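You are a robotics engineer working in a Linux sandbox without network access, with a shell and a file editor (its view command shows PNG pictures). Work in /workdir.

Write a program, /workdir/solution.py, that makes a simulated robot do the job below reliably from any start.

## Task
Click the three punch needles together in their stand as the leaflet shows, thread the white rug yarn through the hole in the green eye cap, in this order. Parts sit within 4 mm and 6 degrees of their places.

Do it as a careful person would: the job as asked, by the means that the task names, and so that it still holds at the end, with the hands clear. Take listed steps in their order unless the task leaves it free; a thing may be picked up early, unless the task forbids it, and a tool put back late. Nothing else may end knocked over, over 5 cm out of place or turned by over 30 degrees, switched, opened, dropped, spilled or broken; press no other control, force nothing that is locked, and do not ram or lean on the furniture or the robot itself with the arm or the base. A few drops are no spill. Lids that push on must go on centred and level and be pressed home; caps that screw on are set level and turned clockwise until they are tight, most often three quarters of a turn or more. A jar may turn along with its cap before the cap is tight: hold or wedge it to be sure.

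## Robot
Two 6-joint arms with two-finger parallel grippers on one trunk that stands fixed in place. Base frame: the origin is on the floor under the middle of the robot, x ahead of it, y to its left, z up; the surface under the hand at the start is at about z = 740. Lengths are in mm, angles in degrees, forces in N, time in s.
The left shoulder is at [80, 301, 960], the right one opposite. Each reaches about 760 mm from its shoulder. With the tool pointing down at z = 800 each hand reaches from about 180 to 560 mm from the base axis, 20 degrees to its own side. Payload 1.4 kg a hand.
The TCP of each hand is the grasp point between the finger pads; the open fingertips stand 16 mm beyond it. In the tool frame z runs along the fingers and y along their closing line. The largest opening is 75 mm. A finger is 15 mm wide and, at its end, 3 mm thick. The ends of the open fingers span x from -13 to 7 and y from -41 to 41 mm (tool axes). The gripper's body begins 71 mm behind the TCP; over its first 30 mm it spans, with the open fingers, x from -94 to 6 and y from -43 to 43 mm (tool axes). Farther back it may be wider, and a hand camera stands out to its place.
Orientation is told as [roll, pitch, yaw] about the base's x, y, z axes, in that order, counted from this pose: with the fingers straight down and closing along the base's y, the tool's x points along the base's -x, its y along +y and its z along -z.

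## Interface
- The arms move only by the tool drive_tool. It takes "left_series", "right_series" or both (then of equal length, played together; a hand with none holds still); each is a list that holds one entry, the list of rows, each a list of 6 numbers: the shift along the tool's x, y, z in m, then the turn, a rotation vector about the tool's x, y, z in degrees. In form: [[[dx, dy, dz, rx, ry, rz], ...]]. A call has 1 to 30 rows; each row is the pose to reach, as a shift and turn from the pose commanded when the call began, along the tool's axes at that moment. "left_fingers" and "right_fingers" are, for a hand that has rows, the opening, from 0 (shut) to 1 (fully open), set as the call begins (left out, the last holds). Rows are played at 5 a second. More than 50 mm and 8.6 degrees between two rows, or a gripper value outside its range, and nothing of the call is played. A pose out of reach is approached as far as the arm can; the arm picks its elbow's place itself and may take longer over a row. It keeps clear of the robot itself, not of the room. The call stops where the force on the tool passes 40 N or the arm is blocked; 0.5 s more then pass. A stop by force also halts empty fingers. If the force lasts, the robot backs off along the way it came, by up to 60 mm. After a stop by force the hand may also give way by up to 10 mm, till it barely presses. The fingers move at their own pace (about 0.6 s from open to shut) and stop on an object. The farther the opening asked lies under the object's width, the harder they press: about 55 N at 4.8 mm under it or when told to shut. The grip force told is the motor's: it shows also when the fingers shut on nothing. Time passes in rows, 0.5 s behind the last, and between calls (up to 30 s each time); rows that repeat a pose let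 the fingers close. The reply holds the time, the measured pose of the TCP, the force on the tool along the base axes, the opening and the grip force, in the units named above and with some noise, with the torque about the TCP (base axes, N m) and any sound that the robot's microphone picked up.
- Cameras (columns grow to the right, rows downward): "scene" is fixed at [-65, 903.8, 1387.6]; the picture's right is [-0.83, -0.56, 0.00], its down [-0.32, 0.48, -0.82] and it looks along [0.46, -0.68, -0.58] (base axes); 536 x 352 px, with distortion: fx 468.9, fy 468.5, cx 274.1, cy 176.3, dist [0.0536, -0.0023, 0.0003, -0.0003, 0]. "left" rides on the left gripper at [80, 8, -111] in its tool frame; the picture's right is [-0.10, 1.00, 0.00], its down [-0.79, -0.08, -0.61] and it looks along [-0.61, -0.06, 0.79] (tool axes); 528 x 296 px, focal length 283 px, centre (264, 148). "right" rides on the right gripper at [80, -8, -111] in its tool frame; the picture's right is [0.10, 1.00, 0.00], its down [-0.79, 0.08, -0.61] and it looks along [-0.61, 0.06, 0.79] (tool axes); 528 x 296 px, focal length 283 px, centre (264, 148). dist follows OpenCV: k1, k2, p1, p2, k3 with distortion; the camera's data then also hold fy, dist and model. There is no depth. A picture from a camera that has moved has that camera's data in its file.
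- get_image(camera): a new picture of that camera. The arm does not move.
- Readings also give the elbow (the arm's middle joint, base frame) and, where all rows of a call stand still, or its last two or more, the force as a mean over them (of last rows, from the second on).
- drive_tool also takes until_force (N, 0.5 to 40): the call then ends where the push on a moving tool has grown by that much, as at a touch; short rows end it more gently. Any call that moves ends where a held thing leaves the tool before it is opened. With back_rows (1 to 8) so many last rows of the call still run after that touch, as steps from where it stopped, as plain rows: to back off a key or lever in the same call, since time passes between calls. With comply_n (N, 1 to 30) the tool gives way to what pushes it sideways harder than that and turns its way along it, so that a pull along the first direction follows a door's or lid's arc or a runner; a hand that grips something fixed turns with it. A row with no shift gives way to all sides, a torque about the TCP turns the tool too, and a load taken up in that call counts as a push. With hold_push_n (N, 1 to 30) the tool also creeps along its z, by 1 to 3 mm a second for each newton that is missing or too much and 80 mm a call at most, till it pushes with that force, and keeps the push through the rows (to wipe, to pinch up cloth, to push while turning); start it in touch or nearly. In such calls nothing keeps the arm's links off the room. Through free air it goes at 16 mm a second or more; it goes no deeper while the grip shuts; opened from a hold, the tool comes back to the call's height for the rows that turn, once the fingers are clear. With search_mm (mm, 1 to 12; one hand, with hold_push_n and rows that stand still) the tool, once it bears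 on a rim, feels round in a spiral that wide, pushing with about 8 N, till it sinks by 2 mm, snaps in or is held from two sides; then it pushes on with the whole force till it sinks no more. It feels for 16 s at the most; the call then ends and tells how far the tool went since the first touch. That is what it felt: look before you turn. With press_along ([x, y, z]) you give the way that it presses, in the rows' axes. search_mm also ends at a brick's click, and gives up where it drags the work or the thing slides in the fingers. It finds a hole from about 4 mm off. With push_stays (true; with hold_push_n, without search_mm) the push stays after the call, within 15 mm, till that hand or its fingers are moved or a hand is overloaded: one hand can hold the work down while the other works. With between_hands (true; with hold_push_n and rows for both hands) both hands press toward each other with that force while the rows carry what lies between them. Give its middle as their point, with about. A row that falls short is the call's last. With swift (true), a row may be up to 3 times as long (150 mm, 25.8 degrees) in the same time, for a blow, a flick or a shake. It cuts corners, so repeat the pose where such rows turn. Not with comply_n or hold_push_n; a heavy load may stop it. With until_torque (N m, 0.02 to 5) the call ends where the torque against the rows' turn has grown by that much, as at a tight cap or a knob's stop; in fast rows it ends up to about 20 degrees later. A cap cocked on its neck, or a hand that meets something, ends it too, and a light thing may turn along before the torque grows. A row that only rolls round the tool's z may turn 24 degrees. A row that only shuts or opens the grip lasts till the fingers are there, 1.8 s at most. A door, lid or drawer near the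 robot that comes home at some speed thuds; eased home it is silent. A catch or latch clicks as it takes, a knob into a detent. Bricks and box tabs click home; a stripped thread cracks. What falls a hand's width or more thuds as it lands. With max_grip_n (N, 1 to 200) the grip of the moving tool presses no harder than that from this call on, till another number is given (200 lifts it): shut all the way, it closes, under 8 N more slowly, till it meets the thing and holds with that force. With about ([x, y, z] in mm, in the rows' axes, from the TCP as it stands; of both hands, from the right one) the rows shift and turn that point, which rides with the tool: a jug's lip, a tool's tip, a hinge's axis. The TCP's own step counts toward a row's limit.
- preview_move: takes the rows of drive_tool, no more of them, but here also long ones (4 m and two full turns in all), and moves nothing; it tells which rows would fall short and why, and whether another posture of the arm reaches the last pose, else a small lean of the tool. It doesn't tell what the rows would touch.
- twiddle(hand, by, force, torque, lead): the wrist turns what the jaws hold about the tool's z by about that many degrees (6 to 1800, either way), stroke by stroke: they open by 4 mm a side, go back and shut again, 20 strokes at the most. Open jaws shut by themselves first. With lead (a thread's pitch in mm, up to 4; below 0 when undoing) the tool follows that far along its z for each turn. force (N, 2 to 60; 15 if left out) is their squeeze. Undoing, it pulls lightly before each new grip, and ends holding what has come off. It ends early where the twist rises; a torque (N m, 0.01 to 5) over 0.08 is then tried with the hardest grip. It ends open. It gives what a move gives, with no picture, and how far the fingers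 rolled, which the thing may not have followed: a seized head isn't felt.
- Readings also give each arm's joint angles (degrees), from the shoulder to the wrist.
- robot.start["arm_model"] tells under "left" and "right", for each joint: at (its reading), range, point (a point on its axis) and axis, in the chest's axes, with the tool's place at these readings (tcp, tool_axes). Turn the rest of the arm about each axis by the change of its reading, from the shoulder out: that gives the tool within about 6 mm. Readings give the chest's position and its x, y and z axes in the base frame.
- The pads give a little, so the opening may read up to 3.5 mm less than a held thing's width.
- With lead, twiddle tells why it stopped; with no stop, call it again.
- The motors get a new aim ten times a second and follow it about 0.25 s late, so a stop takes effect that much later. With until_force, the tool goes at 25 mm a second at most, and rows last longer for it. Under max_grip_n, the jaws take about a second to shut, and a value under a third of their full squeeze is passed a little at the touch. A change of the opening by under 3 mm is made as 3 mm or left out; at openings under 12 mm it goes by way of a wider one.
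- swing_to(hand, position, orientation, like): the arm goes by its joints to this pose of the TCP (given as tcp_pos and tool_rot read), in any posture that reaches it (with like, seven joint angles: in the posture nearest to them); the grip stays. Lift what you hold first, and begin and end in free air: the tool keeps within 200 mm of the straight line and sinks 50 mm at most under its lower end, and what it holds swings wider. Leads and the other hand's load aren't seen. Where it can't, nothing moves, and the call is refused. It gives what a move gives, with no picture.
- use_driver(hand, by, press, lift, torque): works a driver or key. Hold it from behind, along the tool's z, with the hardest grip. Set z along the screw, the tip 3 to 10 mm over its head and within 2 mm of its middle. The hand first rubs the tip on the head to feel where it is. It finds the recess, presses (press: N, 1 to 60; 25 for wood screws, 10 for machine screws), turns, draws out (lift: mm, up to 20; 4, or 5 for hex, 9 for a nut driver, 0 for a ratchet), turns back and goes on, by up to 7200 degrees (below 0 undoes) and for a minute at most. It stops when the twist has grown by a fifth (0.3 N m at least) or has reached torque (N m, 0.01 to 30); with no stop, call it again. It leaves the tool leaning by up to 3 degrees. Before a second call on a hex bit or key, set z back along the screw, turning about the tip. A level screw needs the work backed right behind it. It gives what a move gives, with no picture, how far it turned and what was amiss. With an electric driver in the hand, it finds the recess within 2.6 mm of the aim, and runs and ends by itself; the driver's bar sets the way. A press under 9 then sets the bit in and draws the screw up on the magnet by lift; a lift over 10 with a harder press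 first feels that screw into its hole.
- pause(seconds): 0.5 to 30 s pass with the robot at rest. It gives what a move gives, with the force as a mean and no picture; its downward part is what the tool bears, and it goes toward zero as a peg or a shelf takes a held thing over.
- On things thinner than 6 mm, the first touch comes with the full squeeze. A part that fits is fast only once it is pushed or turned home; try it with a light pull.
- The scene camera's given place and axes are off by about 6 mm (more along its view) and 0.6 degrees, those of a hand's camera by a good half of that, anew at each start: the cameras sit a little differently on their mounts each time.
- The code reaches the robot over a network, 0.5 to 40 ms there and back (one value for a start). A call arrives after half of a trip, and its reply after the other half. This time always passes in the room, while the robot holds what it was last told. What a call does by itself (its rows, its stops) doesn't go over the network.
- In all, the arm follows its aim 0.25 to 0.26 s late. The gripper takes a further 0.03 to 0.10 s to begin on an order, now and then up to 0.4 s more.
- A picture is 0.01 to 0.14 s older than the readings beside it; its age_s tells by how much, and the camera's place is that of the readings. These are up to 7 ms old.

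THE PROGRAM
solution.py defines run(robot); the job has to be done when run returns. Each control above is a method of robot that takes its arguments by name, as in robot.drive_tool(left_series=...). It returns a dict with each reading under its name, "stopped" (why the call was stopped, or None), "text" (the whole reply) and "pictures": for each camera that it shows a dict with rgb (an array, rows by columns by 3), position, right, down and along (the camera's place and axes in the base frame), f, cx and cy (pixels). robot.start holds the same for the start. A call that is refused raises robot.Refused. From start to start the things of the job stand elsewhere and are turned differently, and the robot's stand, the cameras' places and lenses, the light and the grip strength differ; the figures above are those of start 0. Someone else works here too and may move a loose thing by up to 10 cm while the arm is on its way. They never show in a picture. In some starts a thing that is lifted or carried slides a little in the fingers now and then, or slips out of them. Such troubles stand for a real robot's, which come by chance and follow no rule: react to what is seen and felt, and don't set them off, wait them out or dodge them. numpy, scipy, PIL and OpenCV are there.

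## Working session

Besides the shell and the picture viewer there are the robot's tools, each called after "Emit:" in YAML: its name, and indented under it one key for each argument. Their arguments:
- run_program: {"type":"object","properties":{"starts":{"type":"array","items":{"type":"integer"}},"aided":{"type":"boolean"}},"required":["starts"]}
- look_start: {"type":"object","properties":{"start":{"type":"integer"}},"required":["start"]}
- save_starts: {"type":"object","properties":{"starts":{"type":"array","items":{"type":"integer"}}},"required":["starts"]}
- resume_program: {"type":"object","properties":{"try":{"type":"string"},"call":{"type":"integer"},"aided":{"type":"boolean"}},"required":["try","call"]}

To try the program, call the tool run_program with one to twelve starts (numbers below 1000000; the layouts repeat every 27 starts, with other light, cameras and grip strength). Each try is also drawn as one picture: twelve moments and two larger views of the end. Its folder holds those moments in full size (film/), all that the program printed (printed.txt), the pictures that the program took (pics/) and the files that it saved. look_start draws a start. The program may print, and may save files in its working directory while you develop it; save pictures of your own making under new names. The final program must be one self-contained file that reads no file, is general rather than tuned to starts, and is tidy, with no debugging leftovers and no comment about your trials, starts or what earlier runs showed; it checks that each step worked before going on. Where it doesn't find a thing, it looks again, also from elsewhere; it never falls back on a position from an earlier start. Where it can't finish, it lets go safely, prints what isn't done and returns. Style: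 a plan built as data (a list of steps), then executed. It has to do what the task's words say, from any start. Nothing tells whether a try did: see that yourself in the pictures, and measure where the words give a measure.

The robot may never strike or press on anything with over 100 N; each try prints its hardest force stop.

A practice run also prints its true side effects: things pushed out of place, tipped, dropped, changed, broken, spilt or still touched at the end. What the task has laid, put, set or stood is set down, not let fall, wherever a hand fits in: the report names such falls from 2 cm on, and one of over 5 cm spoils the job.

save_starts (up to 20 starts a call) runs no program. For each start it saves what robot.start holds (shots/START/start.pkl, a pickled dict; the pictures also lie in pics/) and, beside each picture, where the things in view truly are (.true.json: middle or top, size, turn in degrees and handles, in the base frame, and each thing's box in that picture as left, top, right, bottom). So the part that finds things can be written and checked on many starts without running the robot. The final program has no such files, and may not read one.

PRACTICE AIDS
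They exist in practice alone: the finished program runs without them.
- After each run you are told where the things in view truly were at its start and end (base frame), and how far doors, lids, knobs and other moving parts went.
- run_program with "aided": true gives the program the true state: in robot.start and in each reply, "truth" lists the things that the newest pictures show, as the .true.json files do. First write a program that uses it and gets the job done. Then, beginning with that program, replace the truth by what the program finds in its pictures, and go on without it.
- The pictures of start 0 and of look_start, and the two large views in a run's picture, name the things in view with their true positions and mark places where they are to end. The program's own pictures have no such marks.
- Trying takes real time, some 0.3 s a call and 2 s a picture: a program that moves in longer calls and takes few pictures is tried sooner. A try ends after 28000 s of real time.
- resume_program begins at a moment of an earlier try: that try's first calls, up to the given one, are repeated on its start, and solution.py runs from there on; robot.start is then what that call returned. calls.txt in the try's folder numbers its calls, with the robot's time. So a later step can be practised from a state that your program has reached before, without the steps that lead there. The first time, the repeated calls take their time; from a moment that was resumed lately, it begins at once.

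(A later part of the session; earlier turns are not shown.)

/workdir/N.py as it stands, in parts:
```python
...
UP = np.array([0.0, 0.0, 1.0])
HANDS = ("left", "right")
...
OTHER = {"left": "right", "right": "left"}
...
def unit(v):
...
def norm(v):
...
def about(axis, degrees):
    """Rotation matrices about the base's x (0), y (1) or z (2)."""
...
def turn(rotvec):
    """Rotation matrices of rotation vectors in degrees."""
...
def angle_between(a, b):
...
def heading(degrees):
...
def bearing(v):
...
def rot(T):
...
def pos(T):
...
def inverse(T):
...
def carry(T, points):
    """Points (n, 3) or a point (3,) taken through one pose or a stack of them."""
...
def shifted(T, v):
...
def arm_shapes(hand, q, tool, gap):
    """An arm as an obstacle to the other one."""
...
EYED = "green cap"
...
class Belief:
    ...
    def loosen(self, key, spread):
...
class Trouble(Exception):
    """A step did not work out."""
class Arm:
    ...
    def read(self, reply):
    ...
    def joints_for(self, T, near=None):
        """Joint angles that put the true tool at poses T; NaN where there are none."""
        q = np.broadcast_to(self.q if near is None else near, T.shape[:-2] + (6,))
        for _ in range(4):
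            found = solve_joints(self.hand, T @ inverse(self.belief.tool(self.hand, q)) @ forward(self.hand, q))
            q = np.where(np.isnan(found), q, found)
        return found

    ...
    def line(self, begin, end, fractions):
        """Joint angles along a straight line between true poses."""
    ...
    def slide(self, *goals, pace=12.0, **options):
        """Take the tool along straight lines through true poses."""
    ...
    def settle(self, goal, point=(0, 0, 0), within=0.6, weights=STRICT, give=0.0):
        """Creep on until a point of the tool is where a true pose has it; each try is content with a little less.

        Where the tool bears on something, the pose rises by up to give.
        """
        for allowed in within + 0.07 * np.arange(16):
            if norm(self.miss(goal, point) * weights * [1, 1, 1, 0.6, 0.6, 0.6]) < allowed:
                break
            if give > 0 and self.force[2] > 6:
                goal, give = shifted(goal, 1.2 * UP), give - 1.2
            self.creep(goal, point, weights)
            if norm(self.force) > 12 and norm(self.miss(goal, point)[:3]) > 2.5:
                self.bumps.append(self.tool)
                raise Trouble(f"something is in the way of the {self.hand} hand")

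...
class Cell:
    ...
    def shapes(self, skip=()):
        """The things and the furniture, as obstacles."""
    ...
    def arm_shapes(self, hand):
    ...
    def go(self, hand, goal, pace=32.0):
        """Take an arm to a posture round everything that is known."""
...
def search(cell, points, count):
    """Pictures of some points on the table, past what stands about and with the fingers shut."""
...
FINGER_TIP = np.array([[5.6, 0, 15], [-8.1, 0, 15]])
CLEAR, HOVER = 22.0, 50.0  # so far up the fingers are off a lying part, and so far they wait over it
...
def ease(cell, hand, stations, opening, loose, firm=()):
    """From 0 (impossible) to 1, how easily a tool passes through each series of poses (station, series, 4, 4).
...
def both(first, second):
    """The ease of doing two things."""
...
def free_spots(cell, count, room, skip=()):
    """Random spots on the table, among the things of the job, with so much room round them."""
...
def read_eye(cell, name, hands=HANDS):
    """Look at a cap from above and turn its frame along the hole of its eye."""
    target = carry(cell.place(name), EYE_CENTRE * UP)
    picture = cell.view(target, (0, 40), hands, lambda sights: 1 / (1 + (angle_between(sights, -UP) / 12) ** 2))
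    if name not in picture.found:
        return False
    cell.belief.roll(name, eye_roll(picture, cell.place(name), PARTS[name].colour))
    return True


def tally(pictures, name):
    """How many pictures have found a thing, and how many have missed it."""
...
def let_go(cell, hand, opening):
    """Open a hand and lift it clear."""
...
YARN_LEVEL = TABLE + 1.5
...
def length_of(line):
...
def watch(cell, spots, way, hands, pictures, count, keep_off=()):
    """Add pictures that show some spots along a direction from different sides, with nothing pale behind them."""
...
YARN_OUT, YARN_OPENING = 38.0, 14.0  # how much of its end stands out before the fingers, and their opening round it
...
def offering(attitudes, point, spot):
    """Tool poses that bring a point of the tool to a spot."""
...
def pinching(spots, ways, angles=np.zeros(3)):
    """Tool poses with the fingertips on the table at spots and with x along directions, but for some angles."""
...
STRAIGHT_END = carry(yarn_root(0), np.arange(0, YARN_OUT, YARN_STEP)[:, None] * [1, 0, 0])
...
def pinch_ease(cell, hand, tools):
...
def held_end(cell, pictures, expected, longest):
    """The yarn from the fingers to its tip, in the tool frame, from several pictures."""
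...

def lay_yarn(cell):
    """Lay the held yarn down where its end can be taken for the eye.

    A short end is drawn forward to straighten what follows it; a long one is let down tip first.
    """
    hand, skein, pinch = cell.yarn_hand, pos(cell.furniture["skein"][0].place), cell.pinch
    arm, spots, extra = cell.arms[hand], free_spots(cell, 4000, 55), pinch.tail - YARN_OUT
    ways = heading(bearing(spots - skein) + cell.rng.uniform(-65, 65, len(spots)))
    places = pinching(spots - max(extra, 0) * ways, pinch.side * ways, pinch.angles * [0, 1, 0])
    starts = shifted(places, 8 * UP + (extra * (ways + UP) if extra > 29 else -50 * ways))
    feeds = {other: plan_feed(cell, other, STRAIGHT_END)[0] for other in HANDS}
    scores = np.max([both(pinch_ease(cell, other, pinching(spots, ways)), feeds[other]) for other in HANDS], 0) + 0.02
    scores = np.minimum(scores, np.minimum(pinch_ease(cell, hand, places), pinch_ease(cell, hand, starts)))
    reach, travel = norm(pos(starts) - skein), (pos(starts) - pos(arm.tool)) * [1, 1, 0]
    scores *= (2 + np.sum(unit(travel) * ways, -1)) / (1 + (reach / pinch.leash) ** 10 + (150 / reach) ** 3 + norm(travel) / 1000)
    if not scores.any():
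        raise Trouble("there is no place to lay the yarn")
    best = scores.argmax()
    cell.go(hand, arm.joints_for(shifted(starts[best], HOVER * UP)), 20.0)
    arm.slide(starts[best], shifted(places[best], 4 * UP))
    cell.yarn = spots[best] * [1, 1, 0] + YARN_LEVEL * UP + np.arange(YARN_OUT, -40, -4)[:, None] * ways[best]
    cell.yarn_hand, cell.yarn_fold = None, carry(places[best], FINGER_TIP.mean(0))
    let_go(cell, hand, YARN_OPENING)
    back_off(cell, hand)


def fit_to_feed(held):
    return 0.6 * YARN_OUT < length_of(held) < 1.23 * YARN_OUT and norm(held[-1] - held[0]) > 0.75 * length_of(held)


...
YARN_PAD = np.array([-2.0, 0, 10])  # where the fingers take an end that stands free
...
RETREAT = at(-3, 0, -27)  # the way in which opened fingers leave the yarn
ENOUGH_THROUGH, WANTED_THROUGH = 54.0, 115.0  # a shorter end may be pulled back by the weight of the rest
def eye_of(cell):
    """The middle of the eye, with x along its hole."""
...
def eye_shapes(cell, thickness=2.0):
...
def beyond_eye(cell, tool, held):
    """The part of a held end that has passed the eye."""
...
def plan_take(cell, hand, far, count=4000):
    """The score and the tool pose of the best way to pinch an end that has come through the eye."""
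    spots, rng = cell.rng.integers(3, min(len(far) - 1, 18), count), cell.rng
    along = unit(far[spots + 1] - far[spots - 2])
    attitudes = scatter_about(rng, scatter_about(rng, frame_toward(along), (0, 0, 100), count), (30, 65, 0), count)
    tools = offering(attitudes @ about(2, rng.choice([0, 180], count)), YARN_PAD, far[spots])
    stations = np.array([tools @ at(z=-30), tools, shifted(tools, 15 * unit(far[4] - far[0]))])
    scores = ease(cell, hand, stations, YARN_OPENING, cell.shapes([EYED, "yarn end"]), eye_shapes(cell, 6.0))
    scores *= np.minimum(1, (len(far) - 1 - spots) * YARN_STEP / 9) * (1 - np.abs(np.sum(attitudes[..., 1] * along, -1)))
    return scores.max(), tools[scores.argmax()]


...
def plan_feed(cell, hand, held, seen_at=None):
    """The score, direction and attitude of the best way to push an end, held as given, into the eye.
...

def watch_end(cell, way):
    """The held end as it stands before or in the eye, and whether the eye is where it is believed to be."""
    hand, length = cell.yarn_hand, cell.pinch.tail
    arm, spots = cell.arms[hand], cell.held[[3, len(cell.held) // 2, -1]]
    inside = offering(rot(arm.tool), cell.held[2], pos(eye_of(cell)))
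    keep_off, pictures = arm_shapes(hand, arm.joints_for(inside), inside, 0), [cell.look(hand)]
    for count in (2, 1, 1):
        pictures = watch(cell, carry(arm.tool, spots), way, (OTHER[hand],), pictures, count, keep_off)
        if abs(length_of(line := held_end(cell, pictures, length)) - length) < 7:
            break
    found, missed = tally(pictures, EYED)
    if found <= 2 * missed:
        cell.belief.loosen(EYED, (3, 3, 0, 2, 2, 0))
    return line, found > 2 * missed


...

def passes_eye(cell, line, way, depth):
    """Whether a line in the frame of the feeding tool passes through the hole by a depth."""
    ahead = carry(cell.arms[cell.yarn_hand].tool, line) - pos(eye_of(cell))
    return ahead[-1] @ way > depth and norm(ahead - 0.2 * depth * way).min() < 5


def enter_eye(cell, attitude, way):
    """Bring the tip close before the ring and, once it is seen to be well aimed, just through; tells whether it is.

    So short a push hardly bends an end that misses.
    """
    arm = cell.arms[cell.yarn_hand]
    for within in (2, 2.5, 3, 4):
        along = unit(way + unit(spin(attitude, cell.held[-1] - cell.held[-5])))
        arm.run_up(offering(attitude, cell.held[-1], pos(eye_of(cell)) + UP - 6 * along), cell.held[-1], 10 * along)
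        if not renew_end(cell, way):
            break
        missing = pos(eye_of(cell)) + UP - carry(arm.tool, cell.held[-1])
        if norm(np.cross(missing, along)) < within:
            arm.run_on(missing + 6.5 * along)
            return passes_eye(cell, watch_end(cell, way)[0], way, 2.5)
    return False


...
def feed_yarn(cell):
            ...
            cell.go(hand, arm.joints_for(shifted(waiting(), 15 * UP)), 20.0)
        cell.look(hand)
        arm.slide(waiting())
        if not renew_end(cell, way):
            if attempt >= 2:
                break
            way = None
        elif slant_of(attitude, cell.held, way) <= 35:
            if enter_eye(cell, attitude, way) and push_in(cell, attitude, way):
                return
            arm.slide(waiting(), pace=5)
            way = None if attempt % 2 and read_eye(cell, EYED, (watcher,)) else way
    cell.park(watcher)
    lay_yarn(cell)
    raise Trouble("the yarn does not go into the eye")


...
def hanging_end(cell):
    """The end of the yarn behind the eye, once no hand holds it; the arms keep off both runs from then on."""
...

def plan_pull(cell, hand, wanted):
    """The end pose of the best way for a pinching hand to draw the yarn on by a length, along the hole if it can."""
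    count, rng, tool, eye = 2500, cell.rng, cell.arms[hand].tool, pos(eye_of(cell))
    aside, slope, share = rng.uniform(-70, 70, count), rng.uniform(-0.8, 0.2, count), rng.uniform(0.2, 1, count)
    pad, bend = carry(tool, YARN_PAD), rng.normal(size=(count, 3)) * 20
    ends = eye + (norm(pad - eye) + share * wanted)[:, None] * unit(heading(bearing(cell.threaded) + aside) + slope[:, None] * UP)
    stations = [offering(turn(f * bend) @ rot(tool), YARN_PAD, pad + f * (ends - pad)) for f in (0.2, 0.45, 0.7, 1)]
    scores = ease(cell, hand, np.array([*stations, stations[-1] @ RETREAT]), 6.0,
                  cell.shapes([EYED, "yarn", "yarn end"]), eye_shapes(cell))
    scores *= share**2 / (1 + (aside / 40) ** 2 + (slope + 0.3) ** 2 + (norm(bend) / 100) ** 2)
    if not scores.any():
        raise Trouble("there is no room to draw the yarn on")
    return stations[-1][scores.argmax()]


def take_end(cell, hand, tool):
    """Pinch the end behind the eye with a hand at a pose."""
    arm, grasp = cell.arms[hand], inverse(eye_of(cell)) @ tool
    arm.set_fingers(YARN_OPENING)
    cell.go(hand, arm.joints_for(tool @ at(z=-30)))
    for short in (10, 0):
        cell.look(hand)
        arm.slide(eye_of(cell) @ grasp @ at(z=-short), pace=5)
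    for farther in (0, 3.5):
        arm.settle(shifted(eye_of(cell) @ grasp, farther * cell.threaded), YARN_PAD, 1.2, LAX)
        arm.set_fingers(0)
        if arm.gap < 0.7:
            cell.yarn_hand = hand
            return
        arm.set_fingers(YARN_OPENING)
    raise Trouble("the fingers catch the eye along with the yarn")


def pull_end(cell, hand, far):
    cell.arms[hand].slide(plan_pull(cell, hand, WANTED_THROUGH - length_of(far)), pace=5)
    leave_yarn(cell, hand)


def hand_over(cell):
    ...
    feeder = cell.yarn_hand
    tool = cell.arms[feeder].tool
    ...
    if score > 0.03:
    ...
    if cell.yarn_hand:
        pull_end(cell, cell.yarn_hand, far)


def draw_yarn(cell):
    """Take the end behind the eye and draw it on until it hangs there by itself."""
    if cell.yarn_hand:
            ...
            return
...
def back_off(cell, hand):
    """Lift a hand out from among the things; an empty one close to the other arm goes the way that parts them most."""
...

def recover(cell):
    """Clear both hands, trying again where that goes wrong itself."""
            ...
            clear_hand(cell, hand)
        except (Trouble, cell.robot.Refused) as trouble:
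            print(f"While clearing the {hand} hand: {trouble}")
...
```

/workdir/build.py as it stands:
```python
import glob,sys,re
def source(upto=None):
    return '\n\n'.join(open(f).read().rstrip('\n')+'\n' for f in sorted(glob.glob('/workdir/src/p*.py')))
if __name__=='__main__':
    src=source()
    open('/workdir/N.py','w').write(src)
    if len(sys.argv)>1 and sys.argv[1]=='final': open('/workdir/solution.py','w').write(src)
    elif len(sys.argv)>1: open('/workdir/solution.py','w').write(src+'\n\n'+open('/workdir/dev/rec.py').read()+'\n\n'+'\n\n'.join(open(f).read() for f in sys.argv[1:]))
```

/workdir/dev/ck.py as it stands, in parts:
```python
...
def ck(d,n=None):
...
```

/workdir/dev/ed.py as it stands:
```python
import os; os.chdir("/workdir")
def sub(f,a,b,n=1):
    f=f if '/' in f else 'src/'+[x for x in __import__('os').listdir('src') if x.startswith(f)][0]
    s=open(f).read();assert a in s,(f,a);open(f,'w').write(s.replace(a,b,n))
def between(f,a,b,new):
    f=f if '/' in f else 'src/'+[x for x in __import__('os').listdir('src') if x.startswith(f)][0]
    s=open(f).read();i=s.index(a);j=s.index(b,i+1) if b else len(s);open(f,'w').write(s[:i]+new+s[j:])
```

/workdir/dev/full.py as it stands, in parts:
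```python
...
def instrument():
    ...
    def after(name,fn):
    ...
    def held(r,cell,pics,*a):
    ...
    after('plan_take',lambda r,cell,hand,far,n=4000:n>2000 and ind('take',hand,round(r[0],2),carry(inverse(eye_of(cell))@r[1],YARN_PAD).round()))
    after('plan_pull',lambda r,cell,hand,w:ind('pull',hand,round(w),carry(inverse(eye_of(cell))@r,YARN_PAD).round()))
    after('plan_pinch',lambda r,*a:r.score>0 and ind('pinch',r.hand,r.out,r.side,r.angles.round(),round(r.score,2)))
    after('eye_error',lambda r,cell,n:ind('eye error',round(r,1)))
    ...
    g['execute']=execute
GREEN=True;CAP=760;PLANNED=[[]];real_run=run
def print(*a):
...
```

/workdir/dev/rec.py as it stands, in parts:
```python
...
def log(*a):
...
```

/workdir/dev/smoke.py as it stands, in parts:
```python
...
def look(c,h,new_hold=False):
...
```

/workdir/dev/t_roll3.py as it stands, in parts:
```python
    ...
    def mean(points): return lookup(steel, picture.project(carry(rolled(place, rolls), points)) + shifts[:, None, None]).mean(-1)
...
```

```bash
cd /workdir/dev && export OMP_NUM_THREADS=1 OPENBLAS_NUM_THREADS=1 && cat > edit1.py <<'E'
import sys;sys.path.insert(0,'/workdir/dev')
from ed import *
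between('pc','def watch_end(cell, way):','def passes_eye','''def watch_end(cell, way, spare=0.5):
    """The held end as it stands before or in the eye, and whether the eye is where it is believed to be.

    The shiny ring looks like more yarn, so the end is taken to be longer than known by no more than spare.
    """
    hand, length, eye = cell.yarn_hand, cell.pinch.tail, pos(eye_of(cell))
    arm, spots = cell.arms[hand], cell.held[[3, len(cell.held) // 2, -1]]
    places = offering(rot(arm.tool), cell.held[2], eye), offering(rot(arm.tool), cell.held[-1], eye - 5 * way)
    keep_off, pictures = [shape for T in places for shape in arm_shapes(hand, arm.joints_for(T), T, 0)], [cell.look(hand)]
    for count in (2, 1, 1):
        pictures = watch(cell, carry(arm.tool, spots), way, (OTHER[hand],), pictures, count, keep_off)
        if abs(length_of(line := held_end(cell, pictures, length, length + spare)) - length) < 7:
            break
    found, missed = tally(pictures, EYED)
    if found <= 2 * missed:
        cell.belief.loosen(EYED, (3, 3, 0, 2, 2, 0))
    return line, found > 2 * missed


def renew_end(cell, way, spare=0.5):
    """Learn the shape of the held end before the eye anew; tells whether it can be pushed in."""
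    seen, _ = watch_end(cell, way, spare)
    if fit_to_feed(seen):
        cell.held = seen
    return fit_to_feed(seen)


''')
sub('pc','''        if not renew_end(cell, way):
            if attempt >= 2:''','''        if not renew_end(cell, way, cell.pinch.tail / 4):
            if attempt >= 2:''')
sub('pc','''<= 35:
            if enter_eye''','''<= 35:
            cell.pinch.tail = length_of(cell.held)
            if enter_eye''')
between('pc','def lay_yarn(cell):','def fit_to_feed','''def plan_lay(cell, room, spread):
    """The score, the spot, the direction and the tool's way for laying the held yarn where its end can be taken for the eye.

    A short end is drawn forward to straighten what follows it; a long one is let down tip first.
    """
    hand, skein, pinch = cell.yarn_hand, pos(cell.furniture["skein"][0].place), cell.pinch
    spots, extra = free_spots(cell, 4000, room), pinch.tail - YARN_OUT
    ways = heading(bearing(spots - skein) + cell.rng.uniform(-spread, spread, len(spots)))
    places = pinching(spots - max(extra, 0) * ways, pinch.side * ways, pinch.angles * [0, 1, 0])
    starts = shifted(places, 8 * UP + (extra * (ways + UP) if extra > 29 else -50 * ways))
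    feeds = {other: plan_feed(cell, other, STRAIGHT_END)[0] for other in HANDS}
    scores = np.max([both(pinch_ease(cell, other, pinching(spots, ways)), feeds[other]) for other in HANDS], 0) + 0.02
    scores = np.minimum(scores, np.minimum(pinch_ease(cell, hand, places), pinch_ease(cell, hand, starts)))
    reach, travel = norm(pos(starts) - skein), (pos(starts) - pos(cell.arms[hand].tool)) * [1, 1, 0]
    scores *= (2 + np.sum(unit(travel) * ways, -1)) / (1 + (reach / pinch.leash) ** 10 + (150 / reach) ** 3 + norm(travel) / 1000)
    return max(zip(scores, spots, ways, starts, places), key=lambda offer: offer[0], default=[0] * 5)


def lay_yarn(cell):
    """Lay the held yarn down, with its end pointing away from the skein and with room round it if that can be."""
    hand, arm = cell.yarn_hand, cell.arms[cell.yarn_hand]
    for room, spread in ((55, 65), (36, 110), (20, 180)):
        score, spot, way, start, place = plan_lay(cell, room, spread)
        if score > 0:
            break
    else:
        raise Trouble("there is no place to lay the yarn")
    cell.go(hand, arm.joints_for(shifted(start, HOVER * UP)), 20.0)
    arm.slide(start, shifted(place, 4 * UP))
    cell.yarn = spot * [1, 1, 0] + YARN_LEVEL * UP + np.arange(YARN_OUT, -40, -4)[:, None] * way
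    cell.yarn_hand, cell.yarn_fold = None, carry(place, FINGER_TIP.mean(0))
    let_go(cell, hand, YARN_OPENING)
    back_off(cell, hand)


''')
sub('pc','''    scores *= np.minimum(1, (len(far) - 1 - spots)''','''    live = np.flatnonzero(scores)
    scores[live] = np.minimum(scores[live], ease(cell, hand, tools[None, live], 2.0, [], eye_shapes(cell, 4.0)))
    scores *= np.minimum(1, (len(far) - 1 - spots)''')
between('pc','def plan_pull(cell, hand, wanted):','def take_end','''def plan_pull(cell, hand, wanted):
    """The tool poses of the best way for a pinching hand to draw the yarn on by a length, along the hole if it can.

    The way then bends down, so that the end already hangs when it is let go.
    """
    count, rng, tool, eye = 3000, cell.rng, cell.arms[hand].tool, pos(eye_of(cell))
    aside, dip, share = rng.uniform(-70, 70, count), rng.uniform(-10, 75, count), rng.uniform(0.2, 1, count)
    pad, bend = carry(tool, YARN_PAD), rng.normal(size=(count, 3)) * 20
    out, *down = (eye + (norm(pad - eye) + share * wanted)[:, None] * rot(about(2, bearing(cell.threaded) + aside) @ about(1, angle))[..., 0]
                  for angle in np.linspace(np.minimum(dip, 20), dip, 3))
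    spots = [pad + f * (out - pad) for f in (0.25, 0.5, 0.75, 1)] + down
    stations = np.array([offering(turn(f * bend) @ rot(tool), YARN_PAD, spot) for f, spot in zip(np.arange(1, 7) / 6, spots)])
    scores = ease(cell, hand, np.array([*stations, stations[-1] @ RETREAT]), 6.0,
                  cell.shapes([EYED, "yarn", "yarn end"]), eye_shapes(cell))
    scores *= share**2 / (1 + (aside / 45) ** 2 + ((dip - 65) / 50) ** 2 + (norm(bend) / 100) ** 2)
    if not scores.any():
        raise Trouble("there is no room to draw the yarn on")
    return stations[3:, scores.argmax()]


''')
sub('pc','''def pull_end(cell, hand, far):
    cell.arms[hand].slide(plan_pull(cell, hand, WANTED_THROUGH - length_of(far)), pace=5)''','''def pull_end(cell, hand, length):
    cell.arms[hand].slide(*plan_pull(cell, hand, length), pace=5)''')
sub('pc','pull_end(cell, cell.yarn_hand, far)','pull_end(cell, cell.yarn_hand, WANTED_THROUGH - length_of(far))')
sub('pc','''    """Take the end behind the eye and draw it on until it hangs there by itself."""''','''    """Take the end behind the eye and draw it on, each time farther, until it hangs there by itself."""''')
sub('pc','''    for _ in range(4):
        far = hanging_end(cell)''','''    for wanted in WANTED_THROUGH + np.array([15, 45, 80, 115]):
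        far = hanging_end(cell)''')
sub('pc','        pull_end(cell, hand, far)\n','        pull_end(cell, hand, wanted - length_of(far))\n')
sub('pa','''    if name not in picture.found:
        return False
    cell.belief.roll''','''    if name not in picture.found or angle_between(target - pos(picture.place), -UP) > 45:
        return False
    cell.belief.roll''')
sub('p6','if give > 0 and self.force[2] > 6:','if give > 0 and self.force[2] > 3 and norm(self.force) > 6:')
sub('dev/full.py',"carry(inverse(eye_of(cell))@r,YARN_PAD).round()))\n    after('plan_pinch'","carry(inverse(eye_of(cell))@r[-1],YARN_PAD).round()))\n    after('plan_pinch'")
sub('dev/full.py','GREEN=True;CAP=760','GREEN=False;CAP=1400')
E
python3 edit1.py; cd .. && python3 build.py; grep -n "^def about" -A12 src/p1*; grep -n "^def rot" -A3 src/p1*; cat dev/t_take.py | cut -c1-220; cat dev/smoke.py | cut -c1-200 | tail -22
```

```text
28:def about(axis, degrees):
29-    """Rotation matrices about the base's x (0), y (1) or z (2)."""
30-    a = np.radians(np.asarray(degrees, float))
31-    i, j = (axis + 1) % 3, (axis + 2) % 3
32-    R = np.zeros(a.shape + (3, 3))
33-    R[..., axis, axis] = 1
34-    R[..., i, i] = R[..., j, j] = np.cos(a)
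35-    R[..., j, i] = np.sin(a)
36-    R[..., i, j] = -np.sin(a)
37-    return R
38-
39-
40-def turn(rotvec):
87:def rot(T):
88-    return T[..., :3, :3]
89-
90-
from looks import *
import re
rows=[]
for d in sys.argv[1:]:
    L=open(f'/workdir/runs/{d}/log.txt').read().split('\n');ks=[]
    for i,l in enumerate(L):
        if '>take_end' in l: ks+=[int(re.search(r'look (\d+)',x)[1]) for x in L[i+1:i+4] if 'look' in x][-1:]
    ks=ks[:4];ims=[]
    for k,n,c,p,T in looks(d):
        if k in ks:
            tool=c.arms[p.camera].tool;pts=carry(tool,np.array([[-2,0,10.],[-2,0,20]]))
            im=crop(p,pts[0],55,3,pts,(0,0,255));cv2.putText(im,f'{d[-3:]} {k}',(2,14),0,.5,(255,0,0),2);ims.append(im)
    rows+=ims
n=6;rows+=[0*rows[0]]*(-len(rows)%n)
cv2.imwrite('/workdir/v/m.png',np.vstack([np.hstack(rows[i:i+n]) for i in range(0,len(rows),n)]))
fy=N.find_yarn
N.find_yarn=lambda c:True;N.locate=lambda c,n:None;N.read_eye=lambda *a:True
le=N.level_end;N.level_end=lambda c,p:(le(c,p),STRAIGHT_END)[1];he=N.held_end;N.held_end=lambda c,p,e:(he(c,p,e),STRAIGHT_END)[1]
te=N.through_eye;CNT=[0]
def through(c,p):
    te(c,p);CNT[0]+=1;e=pos(eye_of(c));return [e+np.arange(0,36+30*(CNT[0]>1),2)[:,None]*c.threaded,e-np.arange(0,60,2)[:,None]*unit(c.threaded+UP)]
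N.through_eye=through
def prep(c):
    c.__dict__.update(block_home=pos(c.furniture["point block"][0].place),clicked=set(),yarn_hand=None,threaded=None,held=None,stand_misses=0,yarn_fold=None,rng=np.random.default_rng(0))
    c.yarn_map=YarnMap(c)
    for a in c.arms.values(): a.aim=a.motor.copy();a.grip=None;a.bumps=[];a.slack=np.zeros(6);a.force=np.zeros(3);a.opening=a.gap;a.snaps=0
    return c
if __name__=='__main__':
    c=prep(done_cell(int(sys.argv[1])));t=time.time()
    take_yarn(c);print(c.pinch,time.time()-t)
    lay_yarn(c);print(c.yarn[0],time.time()-t)
    take_yarn(c);print(c.pinch,time.time()-t)
    feed_yarn(c);print(c.threaded,time.time()-t)
    draw_yarn(c);print(c.threaded,time.time()-t)
    check_yarn(c);recover(c)
    try: print(fy(c),time.time()-t);c.yarn_map.outermost(c)
    except Trouble as e: print(e)
```

```bash
cd /workdir/dev && export OMP_NUM_THREADS=1 OPENBLAS_NUM_THREADS=1 && sed -i 's/lambda c,p,e:(he(c,p,e)/lambda c,p,e,m:(he(c,p,e,m)/' smoke.py && cat > t_pull2.py <<'E'
from ck import *
import re
for d in sys.argv[1:]:
    L=open(f'/workdir/runs/{d}/log.txt').read();m=re.search(r'>draw_yarn \[call (\d+)',L)
    if not m: continue
    cell=ck(d,int(m[1]));f=cell.yarn_hand;far=beyond_eye(cell,cell.arms[f].tool,cell.held);t=time.time()
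    for hand in HANDS:
        s,tool=plan_take(cell,hand,far);arm=cell.arms[hand]
        if s<=0: print(d,hand,'no take');continue
        keep=arm.motor.copy();arm.motor=arm.joints_for(tool)+arm.slack
        out=[]
        for w in (115,195):
            try:
                S=plan_pull(cell,hand,w-length_of(far));out.append(carry(inverse(eye_of(cell))@S[[0,-1]],YARN_PAD).round().astype(int).tolist())
                arm.line(arm.tool,S[0],np.linspace(0,1,16));arm.line(S[0],S[1],np.linspace(0,1,16));arm.line(S[1],S[2],np.linspace(0,1,16))
            except Trouble as e: out.append(str(e))
        print(d[-3:],hand,round(s,2),out,round(time.time()-t,1));arm.motor=keep
E
(timeout 500 python3 t_pull2.py 042_start{109,118,122,123,124,128,126,116,110} 041_start13{3,4} > /tmp/a.txt 2>&1 &  timeout 500 python3 smoke.py 10 | cut -c1-200 | tail; wait); cat /tmp/a.txt
```

```text
Traceback (most recent call last):
  File "/workdir/dev/t_pull2.py", line 8, in <module>
    s,tool=plan_take(cell,hand,far);arm=cell.arms[hand]
           ~~~~~~~~~^^^^^^^^^^^^^^^
  File "/workdir/N.py", line 3179, in plan_take
    scores[live] = np.minimum(scores[live], ease(cell, hand, tools[None, live], 2.0, [], eye_shapes(cell, 4.0)))
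                                            ~~~~^^^^^^^^^^^^^^^^^^^^^^^^^^^^^^^^^^^^^^^^^^^^^^^^^^^^^^^^^^^^^^^
  File "/workdir/N.py", line 2046, in ease
    score = np.clip(joint_room(q).min(0) / 16 - 0.1, 0, 1) * (np.abs(np.diff(q, axis=0)).max((0, 2)) < 30)
                                                              ~~~~~~~~~~~~~~~~~~~~~~~~~~~~~~^^^^^^^^
ValueError: zero-size array to reduction operation maximum which has no identityTraceback (most recent call last):
  File "/workdir/dev/smoke.py", line 27, in <module>
    take_yarn(c);print(c.pinch,time.time()-t)
    ~~~~~~~~~^^^
  File "/workdir/N.py", line 3114, in take_yarn
    feeds = {hand: plan_feed(cell, hand, STRAIGHT_END)[0] for hand in HANDS}
                   ~~~~~~~~~^^^^^^^^^^^^^^^^^^^^^^^^^^
  File "/workdir/N.py", line 3212, in plan_feed
    taking = plan_hand_over(cell, hand, inside[k], held, 1500)[0]
             ~~~~~~~~~~~~~~^^^^^^^^^^^^^^^^^^^^^^^^^^^^^^^^^^^
  File "/workdir/N.py", line 3188, in plan_hand_over
    return plan_take(cell, OTHER[feeder], beyond_eye(cell, tool, held), count)
  File "/workdir/N.py", line 3179, in plan_take
    scores[live] = np.minimum(scores[live], ease(cell, hand, tools[None, live], 2.0, [], eye_shapes(cell, 4.0)))
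                                            ~~~~^^^^^^^^^^^^^^^^^^^^^^^^^^^^^^^^^^^^^^^^^^^^^^^^^^^^^^^^^^^^^^^
  File "/workdir/N.py", line 2046, in ease
    score = np.clip(joint_room(q).min(0) / 16 - 0.1, 0, 1) * (np.abs(np.diff(q, axis=0)).max((0, 2)) < 30)
                                                              ~~~~~~~~~~~~~~~~~~~~~~~~~~~~~~^^^^^^^^
    return umr_maximum(a, axis, None, out, keepdims, initial, where)
ValueError: zero-size array to reduction operation maximum which has no identity
```

```bash
cd /workdir/dev && export OMP_NUM_THREADS=1 OPENBLAS_NUM_THREADS=1 && cat > edit1.py <<'E'
import sys;sys.path.insert(0,'/workdir/dev')
from ed import *
sub('p9','.max((0, 2)) < 30)','.max((0, 2), initial=0) < 30)')
sub('pd','except (Trouble, cell.robot.Refused) as trouble:','except setbacks(cell) as trouble:',2)
sub('pd','def recover(cell):','''def setbacks(cell):
    """What can end a step early; the last two arise where too little has been seen to reckon with."""
    return Trouble, cell.robot.Refused, ValueError, IndexError


def recover(cell):''')
E
python3 edit1.py; cd ..; python3 build.py; cd dev; grep -n "TROUBLE" trace.py | cut -c1-200; (timeout 500 python3 t_pull2.py 042_start{109,118,122,123,124,128,126,116,110} 041_start13{3,4} > /tmp/a.txt 2>&1 &  timeout 500 python3 smoke.py 10 | cut -c1-200 | tail; wait); cat /tmp/a.txt
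```

```text
17:        except Trouble as e: log('  '*DEPTH[0]+'TROUBLE',e);raise
Pinch(hand='right', out=np.float64(42.0), side=1, angles=array([ 17.6 , -10.4 ,  -1.19]), score=np.float64(0.6524145710183721), leash=np.float64(460.59999999999997), tail=np.float64(42.0)) 4.095336675
[ 316.93 -129.45  741.5 ] 6.607114791870117
Pinch(hand='right', out=np.float64(38.5), side=1, angles=array([-0., -0.,  0.]), score=np.float64(1.0), leash=np.float64(463.04999999999995), tail=np.float64(36.0)) 10.78840160369873
[-0.95  0.3   0.  ] 28.888171911239624
[-0.95  0.3   0.  ] 44.307941913604736
True 58.15529108047485
109 left 1.0 [[[-79, 48, -34], [-41, 26, -85]], [[-141, 89, -61], [-90, 58, -142]]] 3.1
109 right 0.73 [[[-80, -57, -36], [-41, -29, -92]], [[-137, -97, -62], [-92, -65, -139]]] 5.4
118 left 1.0 [[[97, 7, -33], [70, 8, -75]], [[141, 10, -48], [118, 10, -90]]] 2.5
118 right 0.99 [[[92, 6, -31], [39, 6, -89]], [[146, 0, -50], [76, 5, -134]]] 4.9
122 left 0.01 [[[83, 62, -37], [83, 62, -37]], [[123, 127, -63], [99, 103, -121]]] 1.1
122 right 0.25 [[[69, -73, -38], [47, -50, -83]], [[109, -140, -67], [109, -139, -70]]] 2.3
123 left 0.87 [[[-87, -39, -36], [-39, -17, -93]], [[-146, -80, -63], [-127, -69, -103]]] 2.3
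123 right 0.55 [[[-88, -46, -38], [-52, -27, -88]], [[-141, -98, -66], [-114, -78, -121]]] 4.2
124 left 0.99 [[[-73, -52, -33], [-45, -32, -79]], [[-118, -117, -62], [-86, -86, -129]]] 2.5
124 right 0.97 [[[-88, -42, -36], [-43, -20, -92]], [[-136, -99, -62], [-102, -74, -127]]] 5.0
128 left 0.99 [[[-87, 45, -35], [-49, 25, -89]], [[-145, 85, -59], [-85, 49, -149]]] 2.7
128 right 0.4 [[[-73, -61, -34], [-52, -43, -75]], [[-135, -99, -60], [-110, -80, -114]]] 4.1
126 left 1.0 [[[-86, -40, -36], [-37, -16, -93]], [[-139, -96, -64], [-110, -75, -122]]] 2.6
126 right 0.9 [[[-81, -56, -37], [-49, -33, -88]], [[-129, -87, -59], [-115, -77, -92]]] 4.2
116 left 1.0 [[[-81, 36, -33], [-43, 20, -82]], [[-135, 68, -55], [-105, 54, -109]]] 2.6
116 right 0.87 [[[-78, 35, -31], [-43, 20, -78]], [[-147, 88, -62], [-136, 83, -88]]] 4.9
110 left 0.36 [[[-90, 46, -38], [-52, 28, -90]], [[-145, 102, -66], [-102, 74, -141]]] 2.6
110 right 0.19 [[[-95, -45, -41], [-49, -23, -99]], [[-142, -109, -70], [-93, -72, -152]]] 4.7
133 left 0.99 [[[-86, -42, -35], [-48, -23, -87]], [[-139, -79, -58], [-133, -75, -76]]] 2.1
133 right 0.33 [[[-78, -42, -32], [-53, -28, -73]], [[-66, -155, -62], [-55, -130, -111]]] 3.7
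134 left 0.99 [[[91, 11, -34], [31, 4, -93]], [[165, 4, -60], [112, 3, -135]]] 2.7
041_start134 right no take
```

```bash
cd /workdir && python3 build.py dev/trace.py dev/full.py && python3 -c "import ast;ast.parse(open('solution.py').read())" && grep -n "^GREEN" solution.py && df -h . | tail -1
```

```text
3759:GREEN=False;CAP=1400;PLANNED=[[]];real_run=run
/dev/vda        252G   37G   45G  46% /
```

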